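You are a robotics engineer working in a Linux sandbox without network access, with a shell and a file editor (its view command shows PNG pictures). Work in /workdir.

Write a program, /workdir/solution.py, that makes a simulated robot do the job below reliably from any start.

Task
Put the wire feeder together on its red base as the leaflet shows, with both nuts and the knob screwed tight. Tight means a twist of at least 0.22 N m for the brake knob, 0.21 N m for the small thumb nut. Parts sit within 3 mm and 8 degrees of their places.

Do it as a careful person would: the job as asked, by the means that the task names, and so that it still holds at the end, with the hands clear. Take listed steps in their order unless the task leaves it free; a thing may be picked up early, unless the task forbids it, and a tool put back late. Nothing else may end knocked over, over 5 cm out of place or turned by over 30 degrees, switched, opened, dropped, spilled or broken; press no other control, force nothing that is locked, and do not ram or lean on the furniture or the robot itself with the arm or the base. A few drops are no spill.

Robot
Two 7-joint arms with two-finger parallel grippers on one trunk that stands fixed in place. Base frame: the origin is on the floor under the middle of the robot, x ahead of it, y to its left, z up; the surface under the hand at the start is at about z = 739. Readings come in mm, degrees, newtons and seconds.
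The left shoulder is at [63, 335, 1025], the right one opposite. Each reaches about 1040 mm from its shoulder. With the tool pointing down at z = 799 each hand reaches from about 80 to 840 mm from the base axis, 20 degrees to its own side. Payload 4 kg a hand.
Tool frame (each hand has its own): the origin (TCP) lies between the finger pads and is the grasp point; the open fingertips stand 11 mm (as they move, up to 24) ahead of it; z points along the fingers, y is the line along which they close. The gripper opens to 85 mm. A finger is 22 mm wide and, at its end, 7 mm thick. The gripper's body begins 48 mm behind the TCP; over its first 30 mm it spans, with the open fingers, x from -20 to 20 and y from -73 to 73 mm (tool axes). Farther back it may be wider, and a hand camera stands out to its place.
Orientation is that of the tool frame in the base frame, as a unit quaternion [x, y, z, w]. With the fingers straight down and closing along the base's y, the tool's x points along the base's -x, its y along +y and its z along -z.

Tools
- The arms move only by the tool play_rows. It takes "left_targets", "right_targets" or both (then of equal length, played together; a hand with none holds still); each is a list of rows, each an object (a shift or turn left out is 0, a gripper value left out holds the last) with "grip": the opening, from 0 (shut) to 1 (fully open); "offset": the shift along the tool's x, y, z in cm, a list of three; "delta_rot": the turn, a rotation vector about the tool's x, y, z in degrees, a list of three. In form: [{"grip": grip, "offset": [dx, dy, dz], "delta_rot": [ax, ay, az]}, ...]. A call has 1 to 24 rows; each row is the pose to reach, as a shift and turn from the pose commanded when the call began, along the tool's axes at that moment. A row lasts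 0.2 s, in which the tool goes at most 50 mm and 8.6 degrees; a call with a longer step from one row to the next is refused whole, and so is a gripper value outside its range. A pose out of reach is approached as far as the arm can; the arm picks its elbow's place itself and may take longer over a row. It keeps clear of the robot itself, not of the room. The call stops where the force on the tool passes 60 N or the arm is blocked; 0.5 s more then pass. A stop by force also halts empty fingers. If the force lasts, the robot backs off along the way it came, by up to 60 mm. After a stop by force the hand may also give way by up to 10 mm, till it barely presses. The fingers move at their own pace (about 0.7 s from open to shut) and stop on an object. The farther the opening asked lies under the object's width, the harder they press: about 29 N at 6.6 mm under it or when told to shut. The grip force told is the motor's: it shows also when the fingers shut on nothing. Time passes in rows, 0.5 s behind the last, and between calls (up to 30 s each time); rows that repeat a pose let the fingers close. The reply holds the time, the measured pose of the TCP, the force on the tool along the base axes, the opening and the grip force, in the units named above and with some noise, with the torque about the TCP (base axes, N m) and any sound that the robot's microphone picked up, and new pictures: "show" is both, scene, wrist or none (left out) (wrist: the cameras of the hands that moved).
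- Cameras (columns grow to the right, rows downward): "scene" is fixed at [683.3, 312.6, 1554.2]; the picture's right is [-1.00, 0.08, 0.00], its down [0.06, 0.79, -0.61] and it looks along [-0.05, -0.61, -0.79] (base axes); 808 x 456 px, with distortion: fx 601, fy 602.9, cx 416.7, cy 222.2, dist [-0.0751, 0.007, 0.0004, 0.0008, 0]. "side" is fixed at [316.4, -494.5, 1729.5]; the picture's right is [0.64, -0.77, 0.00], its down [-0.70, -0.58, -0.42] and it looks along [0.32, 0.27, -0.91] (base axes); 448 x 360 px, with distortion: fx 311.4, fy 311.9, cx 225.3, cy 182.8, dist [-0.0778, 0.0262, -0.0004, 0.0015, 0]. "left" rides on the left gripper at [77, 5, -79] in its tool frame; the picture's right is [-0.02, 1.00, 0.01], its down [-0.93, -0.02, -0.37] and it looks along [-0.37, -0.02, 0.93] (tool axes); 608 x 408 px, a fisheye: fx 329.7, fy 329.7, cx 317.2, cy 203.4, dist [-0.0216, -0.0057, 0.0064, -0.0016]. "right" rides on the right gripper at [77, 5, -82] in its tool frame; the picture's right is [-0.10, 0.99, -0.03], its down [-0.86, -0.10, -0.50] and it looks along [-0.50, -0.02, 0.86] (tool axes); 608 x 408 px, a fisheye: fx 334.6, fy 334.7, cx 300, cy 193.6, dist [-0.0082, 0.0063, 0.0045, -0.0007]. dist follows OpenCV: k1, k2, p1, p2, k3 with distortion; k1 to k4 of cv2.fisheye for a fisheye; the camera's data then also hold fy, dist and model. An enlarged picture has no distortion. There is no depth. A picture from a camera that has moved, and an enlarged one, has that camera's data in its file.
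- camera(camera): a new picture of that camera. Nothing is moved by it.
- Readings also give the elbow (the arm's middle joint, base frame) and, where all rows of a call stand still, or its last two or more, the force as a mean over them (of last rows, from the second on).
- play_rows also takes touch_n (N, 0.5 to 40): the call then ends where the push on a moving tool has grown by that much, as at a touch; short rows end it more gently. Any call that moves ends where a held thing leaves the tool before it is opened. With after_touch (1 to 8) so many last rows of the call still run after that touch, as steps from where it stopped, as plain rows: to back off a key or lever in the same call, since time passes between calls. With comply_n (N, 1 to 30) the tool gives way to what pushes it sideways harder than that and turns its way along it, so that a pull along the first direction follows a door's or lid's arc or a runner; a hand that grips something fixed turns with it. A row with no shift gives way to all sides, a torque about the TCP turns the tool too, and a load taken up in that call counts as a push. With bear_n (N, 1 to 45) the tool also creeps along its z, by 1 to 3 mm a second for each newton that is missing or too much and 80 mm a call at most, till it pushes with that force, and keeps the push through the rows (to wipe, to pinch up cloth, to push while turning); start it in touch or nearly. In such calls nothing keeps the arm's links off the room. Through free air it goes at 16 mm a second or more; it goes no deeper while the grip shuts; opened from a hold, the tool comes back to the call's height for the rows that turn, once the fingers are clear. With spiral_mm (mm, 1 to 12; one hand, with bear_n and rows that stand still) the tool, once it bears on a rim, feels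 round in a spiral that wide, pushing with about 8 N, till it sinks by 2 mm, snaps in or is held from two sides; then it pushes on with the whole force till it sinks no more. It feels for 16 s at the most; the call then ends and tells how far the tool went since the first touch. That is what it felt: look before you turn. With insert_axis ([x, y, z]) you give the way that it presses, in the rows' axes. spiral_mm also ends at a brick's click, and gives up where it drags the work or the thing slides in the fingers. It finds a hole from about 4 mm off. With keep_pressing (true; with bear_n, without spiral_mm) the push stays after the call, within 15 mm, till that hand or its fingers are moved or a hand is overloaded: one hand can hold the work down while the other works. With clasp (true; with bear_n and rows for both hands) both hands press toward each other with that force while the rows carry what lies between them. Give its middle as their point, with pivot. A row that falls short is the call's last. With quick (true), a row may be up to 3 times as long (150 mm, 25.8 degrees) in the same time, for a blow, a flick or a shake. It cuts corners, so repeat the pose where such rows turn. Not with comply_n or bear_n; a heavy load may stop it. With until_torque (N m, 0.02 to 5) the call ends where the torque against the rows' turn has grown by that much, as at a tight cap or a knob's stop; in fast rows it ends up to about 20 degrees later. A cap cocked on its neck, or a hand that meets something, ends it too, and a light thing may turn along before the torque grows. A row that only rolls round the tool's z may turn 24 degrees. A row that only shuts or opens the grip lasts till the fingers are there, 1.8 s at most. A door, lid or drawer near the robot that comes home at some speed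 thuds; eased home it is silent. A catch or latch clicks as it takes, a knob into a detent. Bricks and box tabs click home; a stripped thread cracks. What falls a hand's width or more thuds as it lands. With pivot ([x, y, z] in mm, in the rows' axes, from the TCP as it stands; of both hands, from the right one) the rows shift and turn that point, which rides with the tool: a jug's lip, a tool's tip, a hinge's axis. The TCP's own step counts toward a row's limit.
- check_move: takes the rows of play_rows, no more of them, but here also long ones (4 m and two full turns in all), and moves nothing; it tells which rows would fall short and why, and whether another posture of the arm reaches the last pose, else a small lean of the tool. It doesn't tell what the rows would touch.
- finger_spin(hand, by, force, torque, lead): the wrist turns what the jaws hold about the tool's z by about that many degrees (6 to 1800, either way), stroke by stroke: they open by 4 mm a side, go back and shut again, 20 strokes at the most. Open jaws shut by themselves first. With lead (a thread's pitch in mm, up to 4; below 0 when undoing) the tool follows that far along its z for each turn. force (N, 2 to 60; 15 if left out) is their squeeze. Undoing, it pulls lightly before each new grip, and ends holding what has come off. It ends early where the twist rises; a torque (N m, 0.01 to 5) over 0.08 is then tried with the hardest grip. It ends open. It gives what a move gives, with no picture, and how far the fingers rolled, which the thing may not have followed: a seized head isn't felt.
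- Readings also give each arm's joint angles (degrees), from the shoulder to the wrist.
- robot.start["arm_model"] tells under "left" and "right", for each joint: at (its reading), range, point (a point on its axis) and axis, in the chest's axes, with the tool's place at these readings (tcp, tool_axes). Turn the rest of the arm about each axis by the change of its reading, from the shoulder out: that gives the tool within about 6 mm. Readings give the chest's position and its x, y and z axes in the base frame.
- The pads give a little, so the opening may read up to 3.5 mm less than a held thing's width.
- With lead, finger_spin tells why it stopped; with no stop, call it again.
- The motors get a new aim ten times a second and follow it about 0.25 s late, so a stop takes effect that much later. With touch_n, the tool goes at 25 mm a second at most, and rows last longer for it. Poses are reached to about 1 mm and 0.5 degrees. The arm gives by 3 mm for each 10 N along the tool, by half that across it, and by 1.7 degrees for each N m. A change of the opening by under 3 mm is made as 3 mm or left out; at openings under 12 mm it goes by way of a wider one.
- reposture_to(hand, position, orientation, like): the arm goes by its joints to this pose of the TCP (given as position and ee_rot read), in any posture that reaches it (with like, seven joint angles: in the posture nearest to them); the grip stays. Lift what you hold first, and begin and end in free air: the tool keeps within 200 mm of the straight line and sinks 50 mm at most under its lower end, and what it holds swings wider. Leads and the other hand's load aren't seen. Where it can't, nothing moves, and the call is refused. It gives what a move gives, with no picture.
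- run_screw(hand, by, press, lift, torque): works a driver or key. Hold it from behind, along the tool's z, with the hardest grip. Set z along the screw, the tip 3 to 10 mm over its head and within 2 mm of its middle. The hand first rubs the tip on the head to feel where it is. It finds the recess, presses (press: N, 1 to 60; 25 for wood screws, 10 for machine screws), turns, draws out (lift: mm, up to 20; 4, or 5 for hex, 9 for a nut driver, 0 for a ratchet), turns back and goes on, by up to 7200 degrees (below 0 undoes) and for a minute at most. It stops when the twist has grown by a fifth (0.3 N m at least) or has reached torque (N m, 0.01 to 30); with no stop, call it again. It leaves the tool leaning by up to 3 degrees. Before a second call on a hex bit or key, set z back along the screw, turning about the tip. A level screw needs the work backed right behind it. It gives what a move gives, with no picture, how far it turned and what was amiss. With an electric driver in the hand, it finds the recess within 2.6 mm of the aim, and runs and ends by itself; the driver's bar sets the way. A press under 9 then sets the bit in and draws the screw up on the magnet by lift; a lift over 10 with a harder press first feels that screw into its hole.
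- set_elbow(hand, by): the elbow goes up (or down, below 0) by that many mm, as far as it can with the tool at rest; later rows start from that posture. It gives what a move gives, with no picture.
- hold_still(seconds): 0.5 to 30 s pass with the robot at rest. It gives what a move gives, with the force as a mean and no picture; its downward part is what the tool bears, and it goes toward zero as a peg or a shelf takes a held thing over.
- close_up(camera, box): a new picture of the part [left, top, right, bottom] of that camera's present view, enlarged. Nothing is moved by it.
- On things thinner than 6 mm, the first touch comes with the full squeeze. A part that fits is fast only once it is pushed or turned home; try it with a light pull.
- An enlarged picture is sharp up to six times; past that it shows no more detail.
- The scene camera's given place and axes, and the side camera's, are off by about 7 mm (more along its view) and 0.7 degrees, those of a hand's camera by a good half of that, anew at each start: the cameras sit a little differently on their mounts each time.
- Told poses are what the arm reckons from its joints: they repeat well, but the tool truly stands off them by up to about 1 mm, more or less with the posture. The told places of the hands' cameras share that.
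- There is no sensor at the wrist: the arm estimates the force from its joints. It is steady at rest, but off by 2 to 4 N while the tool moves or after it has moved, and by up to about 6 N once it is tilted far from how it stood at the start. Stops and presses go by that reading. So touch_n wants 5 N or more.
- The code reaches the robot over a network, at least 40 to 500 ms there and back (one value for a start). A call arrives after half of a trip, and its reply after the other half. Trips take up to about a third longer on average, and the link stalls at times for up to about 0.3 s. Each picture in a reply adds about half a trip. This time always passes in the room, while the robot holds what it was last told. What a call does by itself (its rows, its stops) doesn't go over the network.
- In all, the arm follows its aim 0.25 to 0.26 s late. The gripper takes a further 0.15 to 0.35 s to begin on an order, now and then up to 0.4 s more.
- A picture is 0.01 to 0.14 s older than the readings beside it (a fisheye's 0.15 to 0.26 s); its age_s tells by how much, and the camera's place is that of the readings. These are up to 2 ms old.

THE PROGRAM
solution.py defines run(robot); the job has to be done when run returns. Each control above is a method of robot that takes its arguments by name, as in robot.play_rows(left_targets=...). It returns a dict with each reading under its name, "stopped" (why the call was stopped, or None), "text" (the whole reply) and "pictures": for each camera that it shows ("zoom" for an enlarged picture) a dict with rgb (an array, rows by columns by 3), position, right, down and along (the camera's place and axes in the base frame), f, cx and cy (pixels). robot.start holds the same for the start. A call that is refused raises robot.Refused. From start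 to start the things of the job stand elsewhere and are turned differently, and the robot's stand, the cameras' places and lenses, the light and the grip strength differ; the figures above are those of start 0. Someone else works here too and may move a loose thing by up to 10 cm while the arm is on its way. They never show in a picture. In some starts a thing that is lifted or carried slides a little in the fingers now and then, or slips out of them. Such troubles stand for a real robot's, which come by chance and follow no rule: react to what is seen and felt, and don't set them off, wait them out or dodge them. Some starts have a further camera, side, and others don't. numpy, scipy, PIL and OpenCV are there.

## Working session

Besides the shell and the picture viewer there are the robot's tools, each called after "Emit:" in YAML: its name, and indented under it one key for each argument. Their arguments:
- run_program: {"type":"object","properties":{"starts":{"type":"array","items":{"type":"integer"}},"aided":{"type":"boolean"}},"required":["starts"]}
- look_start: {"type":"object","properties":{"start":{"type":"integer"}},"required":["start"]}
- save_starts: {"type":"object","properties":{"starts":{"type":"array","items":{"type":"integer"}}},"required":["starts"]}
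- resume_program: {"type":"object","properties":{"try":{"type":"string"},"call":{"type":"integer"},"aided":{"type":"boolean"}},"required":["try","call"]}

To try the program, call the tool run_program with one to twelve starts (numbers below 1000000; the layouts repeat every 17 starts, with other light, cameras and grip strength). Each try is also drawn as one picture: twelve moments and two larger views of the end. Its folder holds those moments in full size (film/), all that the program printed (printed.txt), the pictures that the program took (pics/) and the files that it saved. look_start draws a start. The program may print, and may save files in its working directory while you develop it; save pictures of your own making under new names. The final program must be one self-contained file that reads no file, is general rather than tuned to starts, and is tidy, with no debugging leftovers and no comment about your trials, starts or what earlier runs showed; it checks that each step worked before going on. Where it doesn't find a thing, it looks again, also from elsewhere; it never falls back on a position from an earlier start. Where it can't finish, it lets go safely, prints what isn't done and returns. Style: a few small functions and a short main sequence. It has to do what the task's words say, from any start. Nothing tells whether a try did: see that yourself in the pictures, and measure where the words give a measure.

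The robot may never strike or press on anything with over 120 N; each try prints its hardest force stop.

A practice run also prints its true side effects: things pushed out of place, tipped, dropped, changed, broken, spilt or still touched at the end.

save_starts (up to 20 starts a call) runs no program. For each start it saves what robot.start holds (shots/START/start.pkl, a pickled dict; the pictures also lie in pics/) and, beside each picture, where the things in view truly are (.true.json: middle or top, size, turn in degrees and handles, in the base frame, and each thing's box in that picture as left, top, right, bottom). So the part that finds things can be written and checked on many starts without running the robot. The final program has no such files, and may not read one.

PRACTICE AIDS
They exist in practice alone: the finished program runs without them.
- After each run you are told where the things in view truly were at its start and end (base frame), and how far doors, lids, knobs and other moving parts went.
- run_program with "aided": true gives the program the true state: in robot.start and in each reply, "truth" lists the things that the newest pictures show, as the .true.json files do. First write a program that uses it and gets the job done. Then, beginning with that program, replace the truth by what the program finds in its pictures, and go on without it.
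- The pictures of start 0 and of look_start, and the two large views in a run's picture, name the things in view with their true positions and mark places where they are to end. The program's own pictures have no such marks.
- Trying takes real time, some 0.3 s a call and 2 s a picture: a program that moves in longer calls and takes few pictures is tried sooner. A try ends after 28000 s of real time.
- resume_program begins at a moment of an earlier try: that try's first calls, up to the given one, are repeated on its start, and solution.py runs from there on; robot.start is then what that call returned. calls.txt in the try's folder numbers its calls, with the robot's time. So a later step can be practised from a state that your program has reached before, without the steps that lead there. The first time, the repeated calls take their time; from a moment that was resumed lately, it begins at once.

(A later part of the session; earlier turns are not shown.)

Emit:
run_program:
  starts: [0,1,2,3,4,5,6,7,8]

```text
start 0: the program ran to its end; ended at 136 s after 66 calls; force stops 0; side effects: none; picture: runs/014_start0/film.png
truly, at the start (base frame, mm): feeder base middle [590.0, -281.0, 776.0], turned -102.0 degrees; cork brake ring middle [347.0, -423.0, 744.0], turned 24.0 degrees; feed spool middle [472.0, -200.0, 754.0], turned 144.0 degrees; wide pressure ring middle [725.0, -140.0, 744.0], turned -93.0 degrees; brass bush middle [898.0, -39.0, 744.0], turned 69.0 degrees; grooved roller middle [709.0, -262.0, 745.0], turned -45.0 degrees; brass bush middle [601.0, -31.0, 744.0], turned 10.0 degrees; grooved roller middle [727.0, -512.0, 745.0], turned 156.0 degrees; brass bush middle [640.0, -75.0, 744.0], turned 81.0 degrees; grooved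 roller middle [633.0, -592.0, 745.0], turned 120.0 degrees; brass bush middle [473.0, -509.0, 744.0], turned -50.0 degrees; grooved roller middle [602.0, -559.0, 745.0], turned -139.0 degrees; brass bush middle [838.0, -50.0, 744.0], turned -97.0 degrees; grooved roller middle [498.0, -540.0, 745.0], turned 80.0 degrees; wire guide middle [725.0, -18.0, 756.0], turned 47.0 degrees; wire guide middle [720.0, -185.0, 756.0], turned -156.0 degrees
truly, at the end (base frame, mm): feeder base middle [590.0, -281.0, 776.0], turned -102.0 degrees; cork brake ring middle [347.0, -423.0, 744.0], turned 24.0 degrees; feed spool middle [472.0, -200.0, 754.0], turned 144.0 degrees; wide pressure ring middle [725.0, -140.0, 744.0], turned -93.0 degrees; brass bush middle [898.0, -39.0, 744.0], turned 69.0 degrees; grooved roller middle [709.0, -262.0, 745.0], turned -45.0 degrees; brass bush middle [601.0, -31.0, 744.0], turned 10.0 degrees; grooved roller middle [727.0, -512.0, 745.0], turned 156.0 degrees; brass bush middle [640.0, -75.0, 744.0], turned 81.0 degrees; grooved roller middle [633.0, -592.0, 745.0], turned 120.0 degrees; brass bush middle [473.0, -509.0, 744.0], turned -50.0 degrees; grooved roller middle [602.0, -559.0, 745.0], turned -139.0 degrees; brass bush middle [838.0, -50.0, 744.0], turned -97.0 degrees; grooved roller middle [498.0, -540.0, 745.0], turned 80.0 degrees; wire guide middle [725.0, -18.0, 756.0], turned 47.0 degrees; wire guide middle [720.0, -185.0, 756.0], turned -156.0 degrees
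[-24.1   2.   11.9  94.6  -0.6  83.3   1.2] None
[  7.5   3.4 -10.3  93.1   0.6  83.4  -0.4] None
find 0.749796527 [ 593.21 -281.66  734.71] -102.22952993013091 1.0140031030033105
cal 0.5240989120000001 [ 589.6  -280.35  739.19] -102.31828251715044 1.0070687023596587 [-1.36 -0.98 -3.27] [-0.26  0.52 -0.22]
touch 0.007724386589416099 [-1.2, -0.4, -0.9]

start 1: the program ran to its end; ended at 128 s after 66 calls; force stops 0; side effects: none; picture: runs/014_start1/film.png
truly, at the start (base frame, mm): feeder base middle [542.0, -265.0, 784.0], turned -1.0 degrees; cork brake ring middle [383.0, -464.0, 754.0], turned 164.0 degrees; feed spool middle [786.0, -72.0, 764.0], turned 67.0 degrees; wide pressure ring middle [555.0, -475.0, 754.0], turned -59.0 degrees; brass bush middle [713.0, -129.0, 755.0], turned 84.0 degrees; grooved roller middle [887.0, -39.0, 756.0], turned -159.0 degrees; brass bush middle [696.0, -47.0, 755.0], turned 140.0 degrees; grooved roller middle [745.0, -508.0, 756.0], turned 101.0 degrees; brass bush middle [743.0, -284.0, 755.0], turned -139.0 degrees; grooved roller middle [650.0, -158.0, 756.0], turned 150.0 degrees; brass bush middle [778.0, -419.0, 755.0], turned -104.0 degrees; grooved roller middle [461.0, -366.0, 756.0], turned 76.0 degrees; brass bush middle [658.0, -481.0, 755.0], turned 135.0 degrees; grooved roller middle [649.0, -385.0, 756.0], turned 63.0 degrees; wire guide middle [750.0, -203.0, 766.0], turned 146.0 degrees; wire guide middle [983.0, -30.0, 766.0], turned -153.0 degrees
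truly, at the end (base frame, mm): feeder base middle [542.0, -265.0, 784.0], turned -1.0 degrees; cork brake ring middle [383.0, -464.0, 754.0], turned 164.0 degrees; feed spool middle [786.0, -72.0, 764.0], turned 67.0 degrees; wide pressure ring middle [555.0, -475.0, 754.0], turned -59.0 degrees; brass bush middle [713.0, -129.0, 755.0], turned 84.0 degrees; grooved roller middle [887.0, -39.0, 756.0], turned -159.0 degrees; brass bush middle [696.0, -47.0, 755.0], turned 140.0 degrees; grooved roller middle [745.0, -508.0, 756.0], turned 101.0 degrees; brass bush middle [743.0, -284.0, 755.0], turned -139.0 degrees; grooved roller middle [650.0, -158.0, 756.0], turned 150.0 degrees; brass bush middle [778.0, -419.0, 755.0], turned -104.0 degrees; grooved roller middle [461.0, -366.0, 756.0], turned 76.0 degrees; brass bush middle [658.0, -481.0, 755.0], turned 135.0 degrees; grooved roller middle [649.0, -385.0, 756.0], turned 63.0 degrees; wire guide middle [750.0, -203.0, 766.0], turned 146.0 degrees; wire guide middle [983.0, -30.0, 766.0], turned -153.0 degrees
[-27.9   2.    7.8  94.5  -0.2  83.3   0.5] None
[26.   2.9  9.4 93.6 -0.4 83.5  0.8] None
find 0.785866456 [ 542.33 -262.97  763.81] -0.5064199740789624 0.9492761546056842
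cal 0.518011174 [ 542.4  -264.34  749.44] -0.7499313262824238 0.9582249554344003 [-0.75  2.11 10.16] [-0.26  0.12  0.3 ]
touch 0.13891529705722405 [1.5, -0.5, 2.3]

start 2: the program crashed; ended at 121 s after 59 calls; force stops 0; side effects: none; picture: runs/014_start2/film.png
truly, at the start (base frame, mm): feeder base middle [685.0, -219.0, 774.0], turned -102.0 degrees; cork brake ring middle [827.0, 41.0, 742.0], turned -14.0 degrees; feed spool middle [741.0, 3.0, 752.0], turned -108.0 degrees; wide pressure ring middle [554.0, -81.0, 742.0], turned 121.0 degrees; brass bush middle [503.0, -461.0, 742.0], turned 45.0 degrees; grooved roller middle [659.0, -412.0, 743.0], turned -10.0 degrees; brass bush middle [654.0, 94.0, 742.0], turned -53.0 degrees; grooved roller middle [764.0, -310.0, 743.0], turned 21.0 degrees; brass bush middle [764.0, -261.0, 742.0], turned -42.0 degrees; grooved roller middle [538.0, -318.0, 743.0], turned 109.0 degrees; brass bush middle [551.0, -531.0, 742.0], turned -119.0 degrees; grooved roller middle [709.0, -430.0, 743.0], turned -167.0 degrees; brass bush middle [484.0, -276.0, 742.0], turned 120.0 degrees; grooved roller middle [530.0, -244.0, 743.0], turned -103.0 degrees; wire guide middle [607.0, -141.0, 754.0], turned -120.0 degrees; wire guide middle [568.0, -292.0, 754.0], turned -118.0 degrees
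truly, at the end (base frame, mm): feeder base middle [685.0, -219.0, 774.0], turned -102.0 degrees; cork brake ring middle [827.0, 41.0, 742.0], turned -14.0 degrees; feed spool middle [741.0, 3.0, 752.0], turned -108.0 degrees; wide pressure ring middle [554.0, -81.0, 742.0], turned 121.0 degrees; brass bush middle [503.0, -461.0, 742.0], turned 45.0 degrees; grooved roller middle [659.0, -412.0, 743.0], turned -10.0 degrees; brass bush middle [654.0, 94.0, 742.0], turned -53.0 degrees; grooved roller middle [764.0, -310.0, 743.0], turned 21.0 degrees; brass bush middle [764.0, -261.0, 742.0], turned -42.0 degrees; grooved roller middle [538.0, -318.0, 743.0], turned 109.0 degrees; brass bush middle [551.0, -531.0, 742.0], turned -119.0 degrees; grooved roller middle [709.0, -430.0, 743.0], turned -167.0 degrees; brass bush middle [484.0, -276.0, 742.0], turned 120.0 degrees; grooved roller middle [530.0, -244.0, 743.0], turned -103.0 degrees; wire guide middle [607.0, -141.0, 754.0], turned -120.0 degrees; wire guide middle [568.0, -292.0, 754.0], turned -118.0 degrees
[-25.1   2.2  10.9  94.3  -0.6  83.6   1.2] None
[12.3  3.4 -5.3 93.1  0.4 83.6 -0.5] None
find 0.7446478489999999 [ 690.53 -221.18  721.44] -101.33427053559718 1.0363384276845646
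cal 0.532250205 [ 685.37 -219.04  736.59] -101.50598211477335 1.0241377877213194 [ 1.54 -0.64 -9.31] [0.07 0.   0.06]
Traceback (most recent call last):
  File "solution.py", line 395, in run
    right.swing_to(nudged(T,(0,0,110))); right.grip(0); right.glide_to(nudged(T,(0,0,8))); right.glide_to(nudged(T,(0,0,-8)),step=1,touch_n=6)
    ~~~~~~~~~~~~~~^^^^^^^^^^^^^^^^^^^^^
  File "solution.py", line 269, in swing_to
    hand=self.side, position=T[:3, 3].tolist(), like=self.posture(T).tolist(),
                                                     ^^^^^^^^^^^^^^^^^^^^^^
AttributeError: 'NoneType' object has no attribute 'tolist'

start 3: the program ran to its end; ended at 123 s after 66 calls; force stops 0; side effects: none; picture: runs/014_start3/film.png
truly, at the start (base frame, mm): feeder base middle [571.0, -40.0, 773.0], turned -8.0 degrees; cork brake ring middle [665.0, -149.0, 739.0], turned -126.0 degrees; feed spool middle [740.0, 312.0, 750.0], turned 97.0 degrees; wide pressure ring middle [764.0, -219.0, 739.0], turned -19.0 degrees; brass bush middle [640.0, 203.0, 739.0], turned -69.0 degrees; grooved roller middle [614.0, 289.0, 740.0], turned 180.0 degrees; brass bush middle [841.0, -201.0, 739.0], turned 140.0 degrees; grooved roller middle [599.0, -249.0, 740.0], turned 142.0 degrees; brass bush middle [724.0, -257.0, 739.0], turned 122.0 degrees; grooved roller middle [535.0, -253.0, 740.0], turned 93.0 degrees; brass bush middle [766.0, 154.0, 739.0], turned -134.0 degrees; grooved roller middle [655.0, -296.0, 740.0], turned 163.0 degrees; brass bush middle [578.0, 166.0, 739.0], turned -142.0 degrees; grooved roller middle [772.0, 87.0, 740.0], turned -156.0 degrees; wire guide middle [510.0, 231.0, 752.0], turned 98.0 degrees; wire guide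 middle [734.0, 227.0, 752.0], turned -154.0 degrees
truly, at the end (base frame, mm): feeder base middle [571.0, -40.0, 773.0], turned -8.0 degrees; cork brake ring middle [665.0, -149.0, 739.0], turned -126.0 degrees; feed spool middle [740.0, 312.0, 750.0], turned 97.0 degrees; wide pressure ring middle [764.0, -219.0, 739.0], turned -19.0 degrees; brass bush middle [640.0, 203.0, 739.0], turned -69.0 degrees; grooved roller middle [614.0, 289.0, 740.0], turned 180.0 degrees; brass bush middle [841.0, -201.0, 739.0], turned 140.0 degrees; grooved roller middle [599.0, -249.0, 740.0], turned 142.0 degrees; brass bush middle [724.0, -257.0, 739.0], turned 122.0 degrees; grooved roller middle [535.0, -253.0, 740.0], turned 93.0 degrees; brass bush middle [766.0, 154.0, 739.0], turned -134.0 degrees; grooved roller middle [655.0, -296.0, 740.0], turned 163.0 degrees; brass bush middle [578.0, 166.0, 739.0], turned -142.0 degrees; grooved roller middle [772.0, 87.0, 740.0], turned -156.0 degrees; wire guide middle [510.0, 231.0, 752.0], turned 98.0 degrees; wire guide middle [734.0, 227.0, 752.0], turned -154.0 degrees
[-31.4   2.4   4.1  94.1  -0.2  83.6   0.6] None
[ 9.2  3.3 -8.2 93.2  0.2 83.4 -0.1] None
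find 0.7673710970000001 [575.38 -37.43 728.6 ] -7.492586734443611 1.0896177683213224
cal 0.518967636 [571.67 -38.72 733.25] -7.662841823938549 1.082061961516084 [-0.39 -0.28 -1.35] [-0.16  0.21  0.57]
touch 0.8916725912837364 [-2.2, -0.8, 0.0]

start 4: the program ran to its end; ended at 128 s after 66 calls; force stops 0; side effects: none; picture: runs/014_start4/film.png
truly, at the start (base frame, mm): feeder base middle [583.0, -213.0, 775.0], turned -86.0 degrees; cork brake ring middle [764.0, -63.0, 743.0], turned -76.0 degrees; feed spool middle [471.0, -150.0, 754.0], turned 105.0 degrees; wide pressure ring middle [550.0, -463.0, 743.0], turned 41.0 degrees; brass bush middle [740.0, -8.0, 744.0], turned -7.0 degrees; grooved roller middle [644.0, -499.0, 745.0], turned -29.0 degrees; brass bush middle [749.0, -624.0, 744.0], turned 50.0 degrees; grooved roller middle [684.0, -195.0, 745.0], turned 170.0 degrees; brass bush middle [630.0, -21.0, 744.0], turned -92.0 degrees; grooved roller middle [593.0, -500.0, 745.0], turned 91.0 degrees; brass bush middle [626.0, -457.0, 744.0], turned -116.0 degrees; grooved roller middle [557.0, 21.0, 745.0], turned -14.0 degrees; brass bush middle [388.0, -380.0, 744.0], turned 170.0 degrees; grooved roller middle [539.0, -409.0, 745.0], turned 167.0 degrees; wire guide middle [779.0, -22.0, 756.0], turned 71.0 degrees; wire guide middle [692.0, -42.0, 756.0], turned -26.0 degrees
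truly, at the end (base frame, mm): feeder base middle [583.0, -213.0, 775.0], turned -86.0 degrees; cork brake ring middle [764.0, -63.0, 743.0], turned -76.0 degrees; feed spool middle [471.0, -150.0, 754.0], turned 105.0 degrees; wide pressure ring middle [550.0, -463.0, 743.0], turned 41.0 degrees; brass bush middle [740.0, -8.0, 744.0], turned -7.0 degrees; grooved roller middle [644.0, -499.0, 745.0], turned -29.0 degrees; grooved roller middle [684.0, -195.0, 745.0], turned 170.0 degrees; brass bush middle [630.0, -21.0, 744.0], turned -92.0 degrees; grooved roller middle [593.0, -500.0, 745.0], turned 91.0 degrees; brass bush middle [626.0, -457.0, 744.0], turned -116.0 degrees; grooved roller middle [557.0, 21.0, 745.0], turned -14.0 degrees; brass bush middle [388.0, -380.0, 744.0], turned 170.0 degrees; grooved roller middle [539.0, -409.0, 745.0], turned 167.0 degrees; wire guide middle [779.0, -22.0, 756.0], turned 71.0 degrees; wire guide middle [692.0, -42.0, 756.0], turned -26.0 degrees; roller cover middle [701.0, -329.0, 743.0], turned -95.0 degrees
[-24.8   2.2  11.2  94.4  -0.4  83.5   0.7] None
[20.1  3.1  3.1 93.4 -0.1 83.5  0.2] None
find 0.774866855 [ 584.06 -208.37  733.81] -84.89326859305902 1.017087819190216
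cal 0.5186521119999998 [ 582.68 -213.24  738.18] -85.5263887511931 1.0146958444268053 [ 1.65 -2.52 -3.91] [ 0.1   0.45 -0.29]
touch -0.2618813874846637 [-0.3, 0.6, 0.6]

start 5: the program ran to its end; ended at 134 s after 66 calls; force stops 0; side effects: none; picture: runs/014_start5/film.png
truly, at the start (base frame, mm): feeder base middle [587.0, -121.0, 771.0], turned -95.0 degrees; cork brake ring middle [758.0, -41.0, 738.0], turned -60.0 degrees; feed spool middle [884.0, 82.0, 749.0], turned -144.0 degrees; wide pressure ring middle [580.0, -352.0, 738.0], turned -13.0 degrees; brass bush middle [697.0, 89.0, 739.0], turned 83.0 degrees; grooved roller middle [568.0, -490.0, 740.0], turned 8.0 degrees; brass bush middle [633.0, -363.0, 739.0], turned -91.0 degrees; grooved roller middle [776.0, -97.0, 740.0], turned 113.0 degrees; brass bush middle [641.0, -427.0, 739.0], turned -124.0 degrees; grooved roller middle [702.0, -333.0, 740.0], turned -163.0 degrees; brass bush middle [590.0, -436.0, 739.0], turned 25.0 degrees; grooved roller middle [442.0, -124.0, 740.0], turned -180.0 degrees; brass bush middle [523.0, -316.0, 739.0], turned 31.0 degrees; grooved roller middle [504.0, 21.0, 740.0], turned 124.0 degrees; wire guide middle [459.0, -77.0, 751.0], turned 179.0 degrees; wire guide middle [773.0, 36.0, 751.0], turned -77.0 degrees
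truly, at the end (base frame, mm): feeder base middle [587.0, -121.0, 771.0], turned -95.0 degrees; cork brake ring middle [758.0, -41.0, 738.0], turned -60.0 degrees; feed spool middle [884.0, 82.0, 749.0], turned -144.0 degrees; wide pressure ring middle [580.0, -352.0, 738.0], turned -13.0 degrees; brass bush middle [697.0, 89.0, 739.0], turned 83.0 degrees; grooved roller middle [568.0, -490.0, 740.0], turned 8.0 degrees; brass bush middle [633.0, -363.0, 739.0], turned -91.0 degrees; grooved roller middle [776.0, -97.0, 740.0], turned 113.0 degrees; brass bush middle [641.0, -427.0, 739.0], turned -124.0 degrees; brass bush middle [590.0, -436.0, 739.0], turned 25.0 degrees; grooved roller middle [442.0, -124.0, 740.0], turned -180.0 degrees; brass bush middle [523.0, -316.0, 739.0], turned 31.0 degrees; grooved roller middle [504.0, 21.0, 740.0], turned 124.0 degrees; wire guide middle [459.0, -77.0, 751.0], turned 179.0 degrees; wire guide middle [773.0, 36.0, 751.0], turned -77.0 degrees; roller cover middle [700.0, -226.0, 738.0], turned -96.0 degrees
[-28.2   2.3   7.6  94.1  -0.5  83.6   1.1] None
[25.2  3.   8.7 93.4 -0.5 83.8  0.9] None
find 0.6256080390000001 [ 594.76 -123.49  731.32] -94.96603691492345 1.028451624012051
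cal 0.510458066 [ 587.24 -121.6   733.1 ] -95.11544796518523 1.0159142504562237 [ 2.87  3.24 -0.36] [-0.4  -0.04  0.21]
touch -0.09898594888011303 [0.2, 2.5, 1.1]

start 6: the program ran to its end; ended at 125 s after 66 calls; force stops 0; side effects: none; picture: runs/014_start6/film.png
truly, at the start (base frame, mm): feeder base middle [483.0, -82.0, 788.0], turned 43.0 degrees; cork brake ring middle [828.0, -362.0, 753.0], turned 19.0 degrees; feed spool middle [580.0, 207.0, 765.0], turned -146.0 degrees; wide pressure ring middle [785.0, -318.0, 753.0], turned -79.0 degrees; brass bush middle [674.0, 292.0, 754.0], turned 102.0 degrees; grooved roller middle [632.0, -299.0, 755.0], turned 132.0 degrees; brass bush middle [757.0, 274.0, 754.0], turned 117.0 degrees; grooved roller middle [521.0, -297.0, 755.0], turned -161.0 degrees; brass bush middle [702.0, -395.0, 754.0], turned 167.0 degrees; grooved roller middle [566.0, 146.0, 755.0], turned 172.0 degrees; brass bush middle [559.0, -262.0, 754.0], turned 29.0 degrees; grooved roller middle [696.0, 177.0, 755.0], turned 16.0 degrees; brass bush middle [807.0, -206.0, 754.0], turned 74.0 degrees; grooved roller middle [728.0, -197.0, 755.0], turned -178.0 degrees; wire guide middle [763.0, 37.0, 767.0], turned 159.0 degrees; wire guide middle [746.0, -125.0, 767.0], turned 173.0 degrees
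truly, at the end (base frame, mm): feeder base middle [483.0, -82.0, 788.0], turned 43.0 degrees; cork brake ring middle [828.0, -362.0, 753.0], turned 19.0 degrees; feed spool middle [580.0, 207.0, 765.0], turned -146.0 degrees; wide pressure ring middle [785.0, -318.0, 753.0], turned -79.0 degrees; brass bush middle [674.0, 292.0, 754.0], turned 102.0 degrees; grooved roller middle [632.0, -299.0, 755.0], turned 132.0 degrees; brass bush middle [757.0, 274.0, 754.0], turned 117.0 degrees; grooved roller middle [521.0, -297.0, 755.0], turned -161.0 degrees; brass bush middle [702.0, -395.0, 754.0], turned 167.0 degrees; grooved roller middle [566.0, 146.0, 755.0], turned 172.0 degrees; brass bush middle [559.0, -262.0, 754.0], turned 29.0 degrees; grooved roller middle [696.0, 177.0, 755.0], turned 16.0 degrees; brass bush middle [807.0, -206.0, 754.0], turned 74.0 degrees; grooved roller middle [728.0, -197.0, 755.0], turned -178.0 degrees; wire guide middle [763.0, 37.0, 767.0], turned 159.0 degrees; wire guide middle [746.0, -125.0, 767.0], turned 173.0 degrees
[-29.4   2.2   6.2  94.3  -0.2  83.4   0.3] None
[14.4  3.3 -3.  93.2  0.3 83.6 -0.1] None
find 0.6082874669999999 [482.64 -80.9  760.13] 43.454341658553446 1.0744287354905298
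cal 0.46689462400000004 [483.46 -81.89 748.2 ] 43.33892230903612 1.081477085912618 [-0.24 -2.05  7.01] [-0.28  0.    0.28]
touch 0.05362601140802781 [-1.0, -0.1, 2.5]

start 7: the program crashed; ended at 106 s after 59 calls; force stops 0; side effects: none; picture: runs/014_start7/film.png
truly, at the start (base frame, mm): feeder base middle [665.0, -55.0, 778.0], turned -72.0 degrees; cork brake ring middle [647.0, -253.0, 746.0], turned -174.0 degrees; feed spool middle [569.0, -107.0, 756.0], turned 140.0 degrees; wide pressure ring middle [640.0, 262.0, 746.0], turned -8.0 degrees; brass bush middle [437.0, 45.0, 746.0], turned -177.0 degrees; grooved roller middle [526.0, 212.0, 747.0], turned 59.0 degrees; brass bush middle [484.0, -168.0, 746.0], turned -48.0 degrees; grooved roller middle [518.0, -257.0, 747.0], turned 88.0 degrees; brass bush middle [589.0, -279.0, 746.0], turned 131.0 degrees; grooved roller middle [465.0, -128.0, 747.0], turned -173.0 degrees; brass bush middle [734.0, -207.0, 746.0], turned -73.0 degrees; grooved roller middle [893.0, -354.0, 747.0], turned -17.0 degrees; brass bush middle [764.0, -98.0, 746.0], turned -29.0 degrees; grooved roller middle [738.0, 240.0, 747.0], turned -143.0 degrees; wire guide middle [689.0, 208.0, 758.0], turned -120.0 degrees; wire guide middle [551.0, -10.0, 758.0], turned -121.0 degrees
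truly, at the end (base frame, mm): feeder base middle [665.0, -55.0, 778.0], turned -72.0 degrees; cork brake ring middle [647.0, -253.0, 746.0], turned -174.0 degrees; feed spool middle [569.0, -107.0, 756.0], turned 140.0 degrees; wide pressure ring middle [640.0, 262.0, 746.0], turned -8.0 degrees; brass bush middle [437.0, 45.0, 746.0], turned -177.0 degrees; grooved roller middle [526.0, 212.0, 747.0], turned 59.0 degrees; brass bush middle [484.0, -168.0, 746.0], turned -48.0 degrees; grooved roller middle [518.0, -257.0, 747.0], turned 88.0 degrees; brass bush middle [589.0, -279.0, 746.0], turned 131.0 degrees; grooved roller middle [465.0, -128.0, 747.0], turned -173.0 degrees; brass bush middle [734.0, -207.0, 746.0], turned -73.0 degrees; grooved roller middle [893.0, -354.0, 747.0], turned -17.0 degrees; brass bush middle [764.0, -98.0, 746.0], turned -29.0 degrees; grooved roller middle [738.0, 240.0, 747.0], turned -143.0 degrees; wire guide middle [689.0, 208.0, 758.0], turned -120.0 degrees; wire guide middle [551.0, -10.0, 758.0], turned -121.0 degrees
[-28.6   2.3   7.1  94.2  -0.3  83.6   0.5] None
[23.7  2.9  7.1 93.7 -0.4 83.4  0.7] None
find 0.79647359 [662.6  -49.34 749.66] -71.49034502341213 1.0194924281228075
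cal 0.499670692 [666.16 -55.11 740.4 ] -71.9699667892841 1.0289854227556772 [ 0.9  -3.02  4.14] [-0.04  0.28  0.31]
Traceback (most recent call last):
  File "solution.py", line 395, in run
    right.swing_to(nudged(T,(0,0,110))); right.grip(0); right.glide_to(nudged(T,(0,0,8))); right.glide_to(nudged(T,(0,0,-8)),step=1,touch_n=6)
    ~~~~~~~~~~~~~~^^^^^^^^^^^^^^^^^^^^^
  File "solution.py", line 269, in swing_to
    hand=self.side, position=T[:3, 3].tolist(), like=self.posture(T).tolist(),
                                                     ^^^^^^^^^^^^^^^^^^^^^^
AttributeError: 'NoneType' object has no attribute 'tolist'

start 8: the program ran to its end; ended at 133 s after 66 calls; force stops 0; side effects: none; picture: runs/014_start8/film.png
truly, at the start (base frame, mm): feeder base middle [553.0, -213.0, 772.0], turned -94.0 degrees; cork brake ring middle [560.0, -13.0, 741.0], turned -86.0 degrees; feed spool middle [451.0, -279.0, 751.0], turned -155.0 degrees; wide pressure ring middle [661.0, -210.0, 741.0], turned -18.0 degrees; brass bush middle [725.0, -205.0, 741.0], turned -96.0 degrees; grooved roller middle [719.0, -133.0, 742.0], turned -95.0 degrees; brass bush middle [750.0, -321.0, 741.0], turned -106.0 degrees; grooved roller middle [353.0, -519.0, 742.0], turned 114.0 degrees; brass bush middle [447.0, -507.0, 741.0], turned 89.0 degrees; grooved roller middle [378.0, 142.0, 742.0], turned 30.0 degrees; brass bush middle [736.0, -103.0, 741.0], turned -163.0 degrees; grooved roller middle [423.0, -380.0, 742.0], turned -24.0 degrees; brass bush middle [509.0, -532.0, 741.0], turned -46.0 degrees; grooved roller middle [664.0, 12.0, 742.0], turned 70.0 degrees; wire guide middle [698.0, -83.0, 753.0], turned -108.0 degrees; wire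 guide middle [687.0, -329.0, 753.0], turned -4.0 degrees
truly, at the end (base frame, mm): feeder base middle [553.0, -213.0, 772.0], turned -94.0 degrees; cork brake ring middle [560.0, -13.0, 741.0], turned -86.0 degrees; feed spool middle [451.0, -279.0, 751.0], turned -155.0 degrees; wide pressure ring middle [661.0, -210.0, 741.0], turned -18.0 degrees; brass bush middle [725.0, -205.0, 741.0], turned -96.0 degrees; grooved roller middle [719.0, -133.0, 742.0], turned -95.0 degrees; brass bush middle [750.0, -321.0, 741.0], turned -106.0 degrees; grooved roller middle [353.0, -519.0, 742.0], turned 114.0 degrees; brass bush middle [447.0, -507.0, 741.0], turned 89.0 degrees; grooved roller middle [378.0, 142.0, 742.0], turned 30.0 degrees; brass bush middle [736.0, -103.0, 741.0], turned -163.0 degrees; grooved roller middle [423.0, -380.0, 742.0], turned -24.0 degrees; brass bush middle [509.0, -532.0, 741.0], turned -46.0 degrees; grooved roller middle [664.0, 12.0, 742.0], turned 70.0 degrees; wire guide middle [698.0, -83.0, 753.0], turned -108.0 degrees; wire guide middle [687.0, -329.0, 753.0], turned -4.0 degrees
[-27.5   2.1   8.2  94.3  -0.3  83.5   0.5] None
[17.1  3.2  0.  93.2  0.  83.7  0. ] None
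find 0.6692312 [ 555.3  -213.64  730.9 ] -93.45861803362212 1.0026828000885795
cal 0.5460050570000001 [ 553.13 -214.02  735.86] -93.71018730112034 0.9987947558075169 [ 3.07 -1.5  -3.53] [-0.1  -0.1   0.11]
touch 0.2140416316884739 [-1.4, 1.4, 0.2]
```

Emit:
run_program:
  starts: [9,10,11,12,13,14,15,16]

```text
start 9: the program ran to its end; ended at 127 s after 66 calls; force stops 0; side effects: none; picture: runs/015_start9/film.png
truly, at the start (base frame, mm): feeder base middle [624.0, -157.0, 769.0], turned -110.0 degrees; cork brake ring middle [770.0, 198.0, 737.0], turned 9.0 degrees; feed spool middle [495.0, 183.0, 748.0], turned -151.0 degrees; wide pressure ring middle [600.0, -421.0, 737.0], turned 39.0 degrees; brass bush middle [634.0, 140.0, 738.0], turned 26.0 degrees; grooved roller middle [690.0, 196.0, 739.0], turned 176.0 degrees; brass bush middle [796.0, -299.0, 738.0], turned -90.0 degrees; grooved roller middle [460.0, -396.0, 739.0], turned -104.0 degrees; brass bush middle [723.0, -371.0, 738.0], turned 15.0 degrees; grooved roller middle [769.0, -127.0, 739.0], turned 52.0 degrees; brass bush middle [788.0, -167.0, 738.0], turned 21.0 degrees; grooved roller middle [458.0, -282.0, 739.0], turned -70.0 degrees; brass bush middle [598.0, -377.0, 738.0], turned -148.0 degrees; grooved roller middle [672.0, -373.0, 739.0], turned 143.0 degrees; wire guide middle [463.0, 35.0, 750.0], turned -76.0 degrees; wire guide middle [574.0, 41.0, 750.0], turned 30.0 degrees
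truly, at the end (base frame, mm): feeder base middle [624.0, -157.0, 769.0], turned -110.0 degrees; cork brake ring middle [770.0, 198.0, 737.0], turned 9.0 degrees; feed spool middle [495.0, 183.0, 748.0], turned -151.0 degrees; wide pressure ring middle [600.0, -421.0, 737.0], turned 39.0 degrees; brass bush middle [634.0, 140.0, 738.0], turned 26.0 degrees; grooved roller middle [690.0, 196.0, 739.0], turned 176.0 degrees; brass bush middle [796.0, -299.0, 738.0], turned -90.0 degrees; grooved roller middle [460.0, -396.0, 739.0], turned -104.0 degrees; brass bush middle [723.0, -371.0, 738.0], turned 15.0 degrees; grooved roller middle [769.0, -127.0, 739.0], turned 52.0 degrees; brass bush middle [788.0, -167.0, 738.0], turned 21.0 degrees; grooved roller middle [458.0, -282.0, 739.0], turned -70.0 degrees; brass bush middle [598.0, -377.0, 738.0], turned -148.0 degrees; grooved roller middle [672.0, -373.0, 739.0], turned 143.0 degrees; wire guide middle [463.0, 35.0, 750.0], turned -76.0 degrees; wire guide middle [574.0, 41.0, 750.0], turned 30.0 degrees
[-27.9   2.3   7.7  94.3  -0.1  83.5   0.5] None
[25.4  2.8  8.5 93.7 -0.2 83.4  0.6] None
find 0.800599547 [ 614.49 -157.67  746.59] -110.879193005906 0.9769275952114047
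cal 0.6083072799999998 [ 623.89 -156.58  732.68] -110.36205825697019 0.9952942735693133 [-3.5  -3.25  6.2 ] [-0.05 -0.39 -0.15]
touch -0.27376561449477776 [-0.3, -0.6, -1.1]

start 10: the program ran to its end; ended at 125 s after 66 calls; force stops 0; side effects: none; picture: runs/015_start10/film.png
truly, at the start (base frame, mm): feeder base middle [599.0, -156.0, 774.0], turned 0.0 degrees; cork brake ring middle [577.0, -390.0, 740.0], turned 39.0 degrees; feed spool middle [759.0, 174.0, 751.0], turned -4.0 degrees; wide pressure ring middle [813.0, -311.0, 740.0], turned -177.0 degrees; brass bush middle [811.0, -152.0, 740.0], turned -136.0 degrees; grooved roller middle [752.0, -39.0, 741.0], turned 39.0 degrees; brass bush middle [684.0, -297.0, 740.0], turned -105.0 degrees; grooved roller middle [576.0, 122.0, 741.0], turned -174.0 degrees; brass bush middle [441.0, -306.0, 740.0], turned 85.0 degrees; grooved roller middle [599.0, -47.0, 741.0], turned -169.0 degrees; brass bush middle [409.0, 57.0, 740.0], turned -131.0 degrees; grooved roller middle [504.0, -350.0, 741.0], turned 162.0 degrees; brass bush middle [558.0, 21.0, 740.0], turned 46.0 degrees; grooved roller middle [639.0, -247.0, 741.0], turned 127.0 degrees; wire guide middle [612.0, 69.0, 753.0], turned 178.0 degrees; wire guide middle [706.0, 136.0, 753.0], turned 1.0 degrees
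truly, at the end (base frame, mm): feeder base middle [599.0, -156.0, 774.0], turned 0.0 degrees; cork brake ring middle [577.0, -390.0, 740.0], turned 39.0 degrees; feed spool middle [759.0, 174.0, 751.0], turned -4.0 degrees; wide pressure ring middle [813.0, -311.0, 740.0], turned -177.0 degrees; brass bush middle [811.0, -152.0, 740.0], turned -136.0 degrees; grooved roller middle [752.0, -39.0, 741.0], turned 39.0 degrees; brass bush middle [684.0, -297.0, 740.0], turned -105.0 degrees; grooved roller middle [576.0, 122.0, 741.0], turned -174.0 degrees; brass bush middle [441.0, -306.0, 740.0], turned 85.0 degrees; grooved roller middle [599.0, -47.0, 741.0], turned -169.0 degrees; brass bush middle [409.0, 57.0, 740.0], turned -131.0 degrees; grooved roller middle [504.0, -350.0, 741.0], turned 162.0 degrees; brass bush middle [558.0, 21.0, 740.0], turned 46.0 degrees; grooved roller middle [639.0, -247.0, 741.0], turned 127.0 degrees; wire guide middle [612.0, 69.0, 753.0], turned 178.0 degrees; wire guide middle [706.0, 136.0, 753.0], turned 1.0 degrees
[-28.7   2.2   7.   94.4  -0.3  83.5   0.7] None
[22.7  3.1  6.2 93.4 -0.5 83.7  0.6] None
find 0.834244732 [ 605.77 -161.16  717.57] 0.40636773999078335 1.0950299642568109
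cal 0.6117904359999997 [ 598.62 -156.16  734.66] 0.3114015969213137 1.073799223053726 [ 2.96  2.18 -8.07] [-0.08 -0.16  0.  ]
touch 0.16245661551863577 [-1.9, -0.2, 0.7]

start 11: the program ran to its end; ended at 147 s after 66 calls; force stops 0; side effects: none; picture: runs/015_start11/film.png
truly, at the start (base frame, mm): feeder base middle [595.0, -152.0, 769.0], turned -97.0 degrees; cork brake ring middle [731.0, -130.0, 736.0], turned -93.0 degrees; feed spool middle [512.0, 157.0, 747.0], turned 9.0 degrees; wide pressure ring middle [421.0, -22.0, 736.0], turned -124.0 degrees; brass bush middle [500.0, -282.0, 737.0], turned 24.0 degrees; grooved roller middle [774.0, -474.0, 738.0], turned 5.0 degrees; brass bush middle [434.0, -178.0, 737.0], turned 44.0 degrees; grooved roller middle [753.0, -306.0, 738.0], turned 87.0 degrees; brass bush middle [447.0, -327.0, 737.0], turned -178.0 degrees; grooved roller middle [750.0, -82.0, 738.0], turned 69.0 degrees; brass bush middle [803.0, -509.0, 737.0], turned -36.0 degrees; grooved roller middle [829.0, 90.0, 738.0], turned 104.0 degrees; brass bush middle [627.0, -477.0, 737.0], turned -88.0 degrees; grooved roller middle [721.0, -387.0, 738.0], turned -114.0 degrees; wire guide middle [770.0, 82.0, 749.0], turned 29.0 degrees; wire guide middle [449.0, -89.0, 749.0], turned 180.0 degrees
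truly, at the end (base frame, mm): feeder base middle [595.0, -152.0, 769.0], turned -97.0 degrees; cork brake ring middle [731.0, -130.0, 736.0], turned -93.0 degrees; feed spool middle [512.0, 157.0, 747.0], turned 9.0 degrees; wide pressure ring middle [421.0, -22.0, 736.0], turned -124.0 degrees; brass bush middle [500.0, -282.0, 737.0], turned 24.0 degrees; grooved roller middle [774.0, -474.0, 738.0], turned 5.0 degrees; brass bush middle [434.0, -178.0, 737.0], turned 44.0 degrees; grooved roller middle [753.0, -306.0, 738.0], turned 87.0 degrees; brass bush middle [447.0, -327.0, 737.0], turned -178.0 degrees; grooved roller middle [750.0, -82.0, 738.0], turned 69.0 degrees; brass bush middle [803.0, -509.0, 737.0], turned -36.0 degrees; grooved roller middle [829.0, 90.0, 738.0], turned 104.0 degrees; brass bush middle [627.0, -477.0, 737.0], turned -88.0 degrees; grooved roller middle [721.0, -387.0, 738.0], turned -114.0 degrees; wire guide middle [770.0, 82.0, 749.0], turned 29.0 degrees; wire guide middle [449.0, -89.0, 749.0], turned 180.0 degrees
[-25.7   2.3  10.4  94.3  -0.5  83.6   1.1] None
[15.6  3.2 -1.9 93.2  0.4 83.6 -0.2] None
find 0.746997579 [ 600.26 -154.9   729.77] -96.94442161476503 1.0402316190785619
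cal 0.5785158130000001 [ 595.11 -152.5   731.62] -96.95885579293183 1.0300860086015147 [-1.24  2.36  0.04] [-0.23  0.33  0.09]
touch 0.04738858662733492 [-1.2, 1.3, 1.6]

start 12: the program ran to its end; ended at 137 s after 66 calls; force stops 0; side effects: none; picture: runs/015_start12/film.png
truly, at the start (base frame, mm): feeder base middle [621.0, -288.0, 779.0], turned -107.0 degrees; cork brake ring middle [514.0, -336.0, 749.0], turned -32.0 degrees; feed spool middle [756.0, -158.0, 759.0], turned -20.0 degrees; wide pressure ring middle [527.0, -87.0, 749.0], turned 65.0 degrees; brass bush middle [476.0, -474.0, 749.0], turned 149.0 degrees; grooved roller middle [695.0, -564.0, 750.0], turned -90.0 degrees; brass bush middle [792.0, -631.0, 749.0], turned -127.0 degrees; grooved roller middle [670.0, -660.0, 750.0], turned 156.0 degrees; brass bush middle [716.0, -256.0, 749.0], turned 94.0 degrees; grooved roller middle [473.0, -378.0, 750.0], turned -118.0 degrees; brass bush middle [738.0, -13.0, 749.0], turned -6.0 degrees; grooved roller middle [652.0, -10.0, 750.0], turned 84.0 degrees; brass bush middle [452.0, -321.0, 749.0], turned -121.0 degrees; grooved roller middle [565.0, -622.0, 750.0], turned 96.0 degrees; wire guide middle [847.0, -142.0, 760.0], turned -88.0 degrees; wire guide middle [728.0, -347.0, 760.0], turned 157.0 degrees
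truly, at the end (base frame, mm): feeder base middle [621.0, -288.0, 779.0], turned -107.0 degrees; cork brake ring middle [514.0, -336.0, 749.0], turned -32.0 degrees; feed spool middle [756.0, -158.0, 759.0], turned -20.0 degrees; wide pressure ring middle [527.0, -87.0, 749.0], turned 65.0 degrees; brass bush middle [476.0, -474.0, 749.0], turned 149.0 degrees; grooved roller middle [695.0, -564.0, 750.0], turned -90.0 degrees; brass bush middle [792.0, -631.0, 749.0], turned -127.0 degrees; grooved roller middle [670.0, -660.0, 750.0], turned 156.0 degrees; brass bush middle [716.0, -256.0, 749.0], turned 94.0 degrees; grooved roller middle [473.0, -378.0, 750.0], turned -118.0 degrees; brass bush middle [738.0, -13.0, 749.0], turned -6.0 degrees; grooved roller middle [652.0, -10.0, 750.0], turned 84.0 degrees; brass bush middle [452.0, -321.0, 749.0], turned -121.0 degrees; grooved roller middle [565.0, -622.0, 750.0], turned 96.0 degrees; wire guide middle [847.0, -142.0, 760.0], turned -88.0 degrees; wire guide middle [728.0, -347.0, 760.0], turned 157.0 degrees
[-26.2   2.3   9.8  94.3  -0.5  83.6   1. ] None
[13.6  3.4 -3.6 93.1  0.  83.6  0.2] None
find 0.836210444 [ 619.01 -292.64  741.14] -107.48296029399943 0.9492763106866434
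cal 0.5745558879999999 [ 622.34 -289.32  744.95] -107.09071337100974 0.9512569275147306 [-1.87  0.48 -1.9 ] [ 0.25 -0.41  0.33]
touch 0.8059732055480708 [-1.8, 1.0, -1.0]

start 13: the program ran to its end; ended at 131 s after 66 calls; force stops 0; side effects: none; picture: runs/015_start13/film.png
truly, at the start (base frame, mm): feeder base middle [649.0, -310.0, 772.0], turned -90.0 degrees; cork brake ring middle [778.0, -357.0, 738.0], turned -106.0 degrees; feed spool middle [960.0, -97.0, 750.0], turned 124.0 degrees; wide pressure ring middle [854.0, -673.0, 738.0], turned 126.0 degrees; brass bush middle [480.0, -493.0, 739.0], turned -15.0 degrees; grooved roller middle [624.0, -563.0, 740.0], turned -124.0 degrees; brass bush middle [763.0, -123.0, 739.0], turned 63.0 degrees; grooved roller middle [623.0, -498.0, 740.0], turned -109.0 degrees; brass bush middle [731.0, -513.0, 739.0], turned -147.0 degrees; grooved roller middle [851.0, -93.0, 740.0], turned -100.0 degrees; brass bush middle [560.0, -506.0, 739.0], turned 2.0 degrees; grooved roller middle [754.0, -305.0, 740.0], turned -18.0 degrees; brass bush middle [625.0, -680.0, 739.0], turned 108.0 degrees; grooved roller middle [556.0, -471.0, 740.0], turned -101.0 degrees; wire guide middle [726.0, -460.0, 752.0], turned -9.0 degrees; wire guide middle [501.0, -158.0, 752.0], turned -44.0 degrees
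truly, at the end (base frame, mm): feeder base middle [649.0, -310.0, 772.0], turned -90.0 degrees; cork brake ring middle [778.0, -357.0, 738.0], turned -106.0 degrees; feed spool middle [960.0, -97.0, 750.0], turned 124.0 degrees; wide pressure ring middle [854.0, -673.0, 738.0], turned 126.0 degrees; brass bush middle [480.0, -493.0, 739.0], turned -15.0 degrees; grooved roller middle [624.0, -563.0, 740.0], turned -124.0 degrees; brass bush middle [763.0, -123.0, 739.0], turned 63.0 degrees; grooved roller middle [623.0, -498.0, 740.0], turned -109.0 degrees; brass bush middle [731.0, -513.0, 739.0], turned -147.0 degrees; grooved roller middle [851.0, -93.0, 740.0], turned -100.0 degrees; brass bush middle [560.0, -506.0, 739.0], turned 2.0 degrees; grooved roller middle [754.0, -305.0, 740.0], turned -18.0 degrees; brass bush middle [625.0, -680.0, 739.0], turned 108.0 degrees; grooved roller middle [556.0, -471.0, 740.0], turned -101.0 degrees; wire guide middle [726.0, -460.0, 752.0], turned -9.0 degrees; wire guide middle [501.0, -158.0, 752.0], turned -44.0 degrees
[-24.4   2.1  11.6  94.4  -0.5  83.4   1.1] None
[10.6  3.3 -7.2 93.3  0.6 83.4 -0.6] None
find 0.8122296900000001 [ 648.34 -306.    746.46] -90.3249012714621 1.0572031309599663
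cal 0.632268281 [ 649.83 -311.31  733.05] -90.4544458874018 1.0682545015118106 [1.92 0.66 9.33] [ 0.03 -0.09  0.3 ]
touch 0.4357076943053926 [1.4, -0.6, -0.9]

start 14: the program ran to its end; ended at 130 s after 66 calls; force stops 0; side effects: none; picture: runs/015_start14/film.png
truly, at the start (base frame, mm): feeder base middle [622.0, -200.0, 774.0], turned -92.0 degrees; cork brake ring middle [792.0, -69.0, 742.0], turned -101.0 degrees; feed spool middle [761.0, 22.0, 752.0], turned 112.0 degrees; wide pressure ring middle [535.0, -269.0, 742.0], turned -52.0 degrees; brass bush middle [585.0, -369.0, 742.0], turned 124.0 degrees; grooved roller middle [867.0, 93.0, 743.0], turned -135.0 degrees; brass bush middle [418.0, -378.0, 742.0], turned -125.0 degrees; grooved roller middle [644.0, -426.0, 743.0], turned 44.0 degrees; brass bush middle [640.0, -469.0, 742.0], turned -134.0 degrees; grooved roller middle [559.0, 86.0, 743.0], turned -121.0 degrees; brass bush middle [456.0, -362.0, 742.0], turned -59.0 degrees; grooved roller middle [505.0, -81.0, 743.0], turned -22.0 degrees; brass bush middle [436.0, 22.0, 742.0], turned 51.0 degrees; grooved roller middle [881.0, -475.0, 743.0], turned 136.0 degrees; wire guide middle [516.0, 12.0, 755.0], turned 112.0 degrees; wire guide middle [737.0, -391.0, 755.0], turned -9.0 degrees
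truly, at the end (base frame, mm): feeder base middle [622.0, -200.0, 774.0], turned -92.0 degrees; cork brake ring middle [792.0, -69.0, 742.0], turned -101.0 degrees; feed spool middle [761.0, 22.0, 752.0], turned 112.0 degrees; wide pressure ring middle [535.0, -269.0, 742.0], turned -52.0 degrees; brass bush middle [585.0, -369.0, 742.0], turned 124.0 degrees; grooved roller middle [867.0, 93.0, 743.0], turned -135.0 degrees; brass bush middle [418.0, -378.0, 742.0], turned -125.0 degrees; grooved roller middle [644.0, -426.0, 743.0], turned 44.0 degrees; brass bush middle [640.0, -469.0, 742.0], turned -134.0 degrees; grooved roller middle [559.0, 86.0, 743.0], turned -121.0 degrees; brass bush middle [456.0, -362.0, 742.0], turned -59.0 degrees; grooved roller middle [505.0, -81.0, 743.0], turned -22.0 degrees; brass bush middle [436.0, 22.0, 742.0], turned 51.0 degrees; wire guide middle [516.0, 12.0, 755.0], turned 112.0 degrees; wire guide middle [737.0, -391.0, 755.0], turned -9.0 degrees; roller cover middle [732.0, -199.0, 741.0], turned -104.0 degrees
[-28.8   2.3   6.8  94.2  -0.2  83.6   0.4] None
[23.8  3.   7.2 93.4 -0.4 83.6  0.6] None
find 0.725148986 [ 619.66 -197.89  743.5 ] -91.75318207698804 1.0303430987741318
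cal 0.6335002080000001 [ 621.94 -200.57  737.41] -91.75217899148682 1.0380399646937932 [-1.32 -2.36  2.99] [-0.08  0.2   0.02]
touch -0.7251970758725292 [1.0, 0.2, -0.8]

start 15: the program ran to its end; ended at 127 s after 66 calls; force stops 0; side effects: none; picture: runs/015_start15/film.png
truly, at the start (base frame, mm): feeder base middle [622.0, -195.0, 783.0], turned -89.0 degrees; cork brake ring middle [869.0, 70.0, 750.0], turned -14.0 degrees; feed spool middle [557.0, 119.0, 761.0], turned -83.0 degrees; wide pressure ring middle [525.0, 28.0, 750.0], turned -109.0 degrees; brass bush middle [771.0, -392.0, 751.0], turned 45.0 degrees; grooved roller middle [477.0, -132.0, 752.0], turned 80.0 degrees; brass bush middle [715.0, -47.0, 751.0], turned -92.0 degrees; grooved roller middle [597.0, -3.0, 752.0], turned -26.0 degrees; brass bush middle [397.0, -416.0, 751.0], turned 85.0 degrees; grooved roller middle [705.0, -156.0, 752.0], turned 114.0 degrees; brass bush middle [681.0, -422.0, 751.0], turned -87.0 degrees; grooved roller middle [461.0, -233.0, 752.0], turned -175.0 degrees; brass bush middle [653.0, -377.0, 751.0], turned 100.0 degrees; grooved roller middle [598.0, -483.0, 752.0], turned 152.0 degrees; wire guide middle [520.0, -116.0, 763.0], turned 168.0 degrees; wire guide middle [659.0, 35.0, 763.0], turned -87.0 degrees
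truly, at the end (base frame, mm): feeder base middle [622.0, -195.0, 783.0], turned -89.0 degrees; cork brake ring middle [869.0, 70.0, 750.0], turned -14.0 degrees; feed spool middle [557.0, 119.0, 761.0], turned -83.0 degrees; wide pressure ring middle [525.0, 28.0, 750.0], turned -109.0 degrees; brass bush middle [771.0, -392.0, 751.0], turned 45.0 degrees; grooved roller middle [477.0, -132.0, 752.0], turned 80.0 degrees; brass bush middle [715.0, -47.0, 751.0], turned -92.0 degrees; grooved roller middle [597.0, -3.0, 752.0], turned -26.0 degrees; brass bush middle [397.0, -416.0, 751.0], turned 85.0 degrees; grooved roller middle [705.0, -156.0, 752.0], turned 114.0 degrees; brass bush middle [681.0, -422.0, 751.0], turned -87.0 degrees; grooved roller middle [461.0, -233.0, 752.0], turned -175.0 degrees; brass bush middle [653.0, -377.0, 751.0], turned 100.0 degrees; grooved roller middle [598.0, -483.0, 752.0], turned 152.0 degrees; wire guide middle [520.0, -116.0, 763.0], turned 168.0 degrees; wire guide middle [659.0, 35.0, 763.0], turned -87.0 degrees
[-25.8   2.   10.3  94.5  -0.5  83.4   1.1] None
[21.3  3.1  4.4 93.4 -0.2 83.6  0.6] None
find 0.8033545190000001 [ 626.64 -199.19  731.64] -88.58056475867114 1.0476297855476584
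cal 0.6662794570000001 [ 622.79 -195.62  743.72] -88.7091278775639 1.0373031195027744 [-0.14  0.58 -7.01] [0.02 0.07 0.2 ]
touch 0.975023207819163 [-0.1, -1.0, 0.5]

start 16: the program ran to its end; ended at 129 s after 66 calls; force stops 0; side effects: none; picture: runs/015_start16/film.png
truly, at the start (base frame, mm): feeder base middle [549.0, -204.0, 783.0], turned -75.0 degrees; cork brake ring middle [612.0, -484.0, 750.0], turned 115.0 degrees; feed spool middle [637.0, -35.0, 761.0], turned -16.0 degrees; wide pressure ring middle [674.0, -201.0, 750.0], turned -37.0 degrees; brass bush middle [744.0, -85.0, 750.0], turned -162.0 degrees; grooved roller middle [697.0, 96.0, 751.0], turned 32.0 degrees; brass bush middle [522.0, 118.0, 750.0], turned -119.0 degrees; grooved roller middle [667.0, -286.0, 751.0], turned 56.0 degrees; brass bush middle [628.0, -428.0, 750.0], turned 64.0 degrees; grooved roller middle [567.0, -446.0, 751.0], turned 150.0 degrees; brass bush middle [478.0, -528.0, 750.0], turned -45.0 degrees; grooved roller middle [744.0, -188.0, 751.0], turned -24.0 degrees; brass bush middle [748.0, -429.0, 750.0], turned -30.0 degrees; grooved roller middle [389.0, -80.0, 751.0], turned 1.0 degrees; wire guide middle [712.0, -280.0, 763.0], turned -142.0 degrees; wire guide middle [723.0, 24.0, 763.0], turned 4.0 degrees
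truly, at the end (base frame, mm): feeder base middle [549.0, -204.0, 783.0], turned -75.0 degrees; cork brake ring middle [612.0, -484.0, 750.0], turned 115.0 degrees; feed spool middle [637.0, -35.0, 761.0], turned -16.0 degrees; wide pressure ring middle [674.0, -201.0, 750.0], turned -37.0 degrees; brass bush middle [744.0, -85.0, 750.0], turned -162.0 degrees; grooved roller middle [697.0, 96.0, 751.0], turned 32.0 degrees; brass bush middle [522.0, 118.0, 750.0], turned -119.0 degrees; grooved roller middle [667.0, -286.0, 751.0], turned 56.0 degrees; brass bush middle [628.0, -428.0, 750.0], turned 64.0 degrees; grooved roller middle [567.0, -446.0, 751.0], turned 150.0 degrees; brass bush middle [478.0, -528.0, 750.0], turned -45.0 degrees; grooved roller middle [744.0, -188.0, 751.0], turned -24.0 degrees; brass bush middle [748.0, -429.0, 750.0], turned -30.0 degrees; grooved roller middle [389.0, -80.0, 751.0], turned 1.0 degrees; wire guide middle [712.0, -280.0, 763.0], turned -142.0 degrees; wire guide middle [723.0, 24.0, 763.0], turned 4.0 degrees
[-22.4   2.   13.7  94.6  -0.6  83.3   1.2] None
[18.   3.2  1.1 93.3 -0.2 83.6  0.2] None
find 0.892477698 [ 554.33 -206.25  743.14] -75.41449747479449 1.0568114089891163
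cal 0.570378729 [ 548.71 -204.25  744.88] -75.36551211867554 1.0509810461770526 [0.67 2.86 0.58] [-0.17  0.28  0.09]
touch -0.6230004303873784 [0.2, 0.0, 0.4]
```

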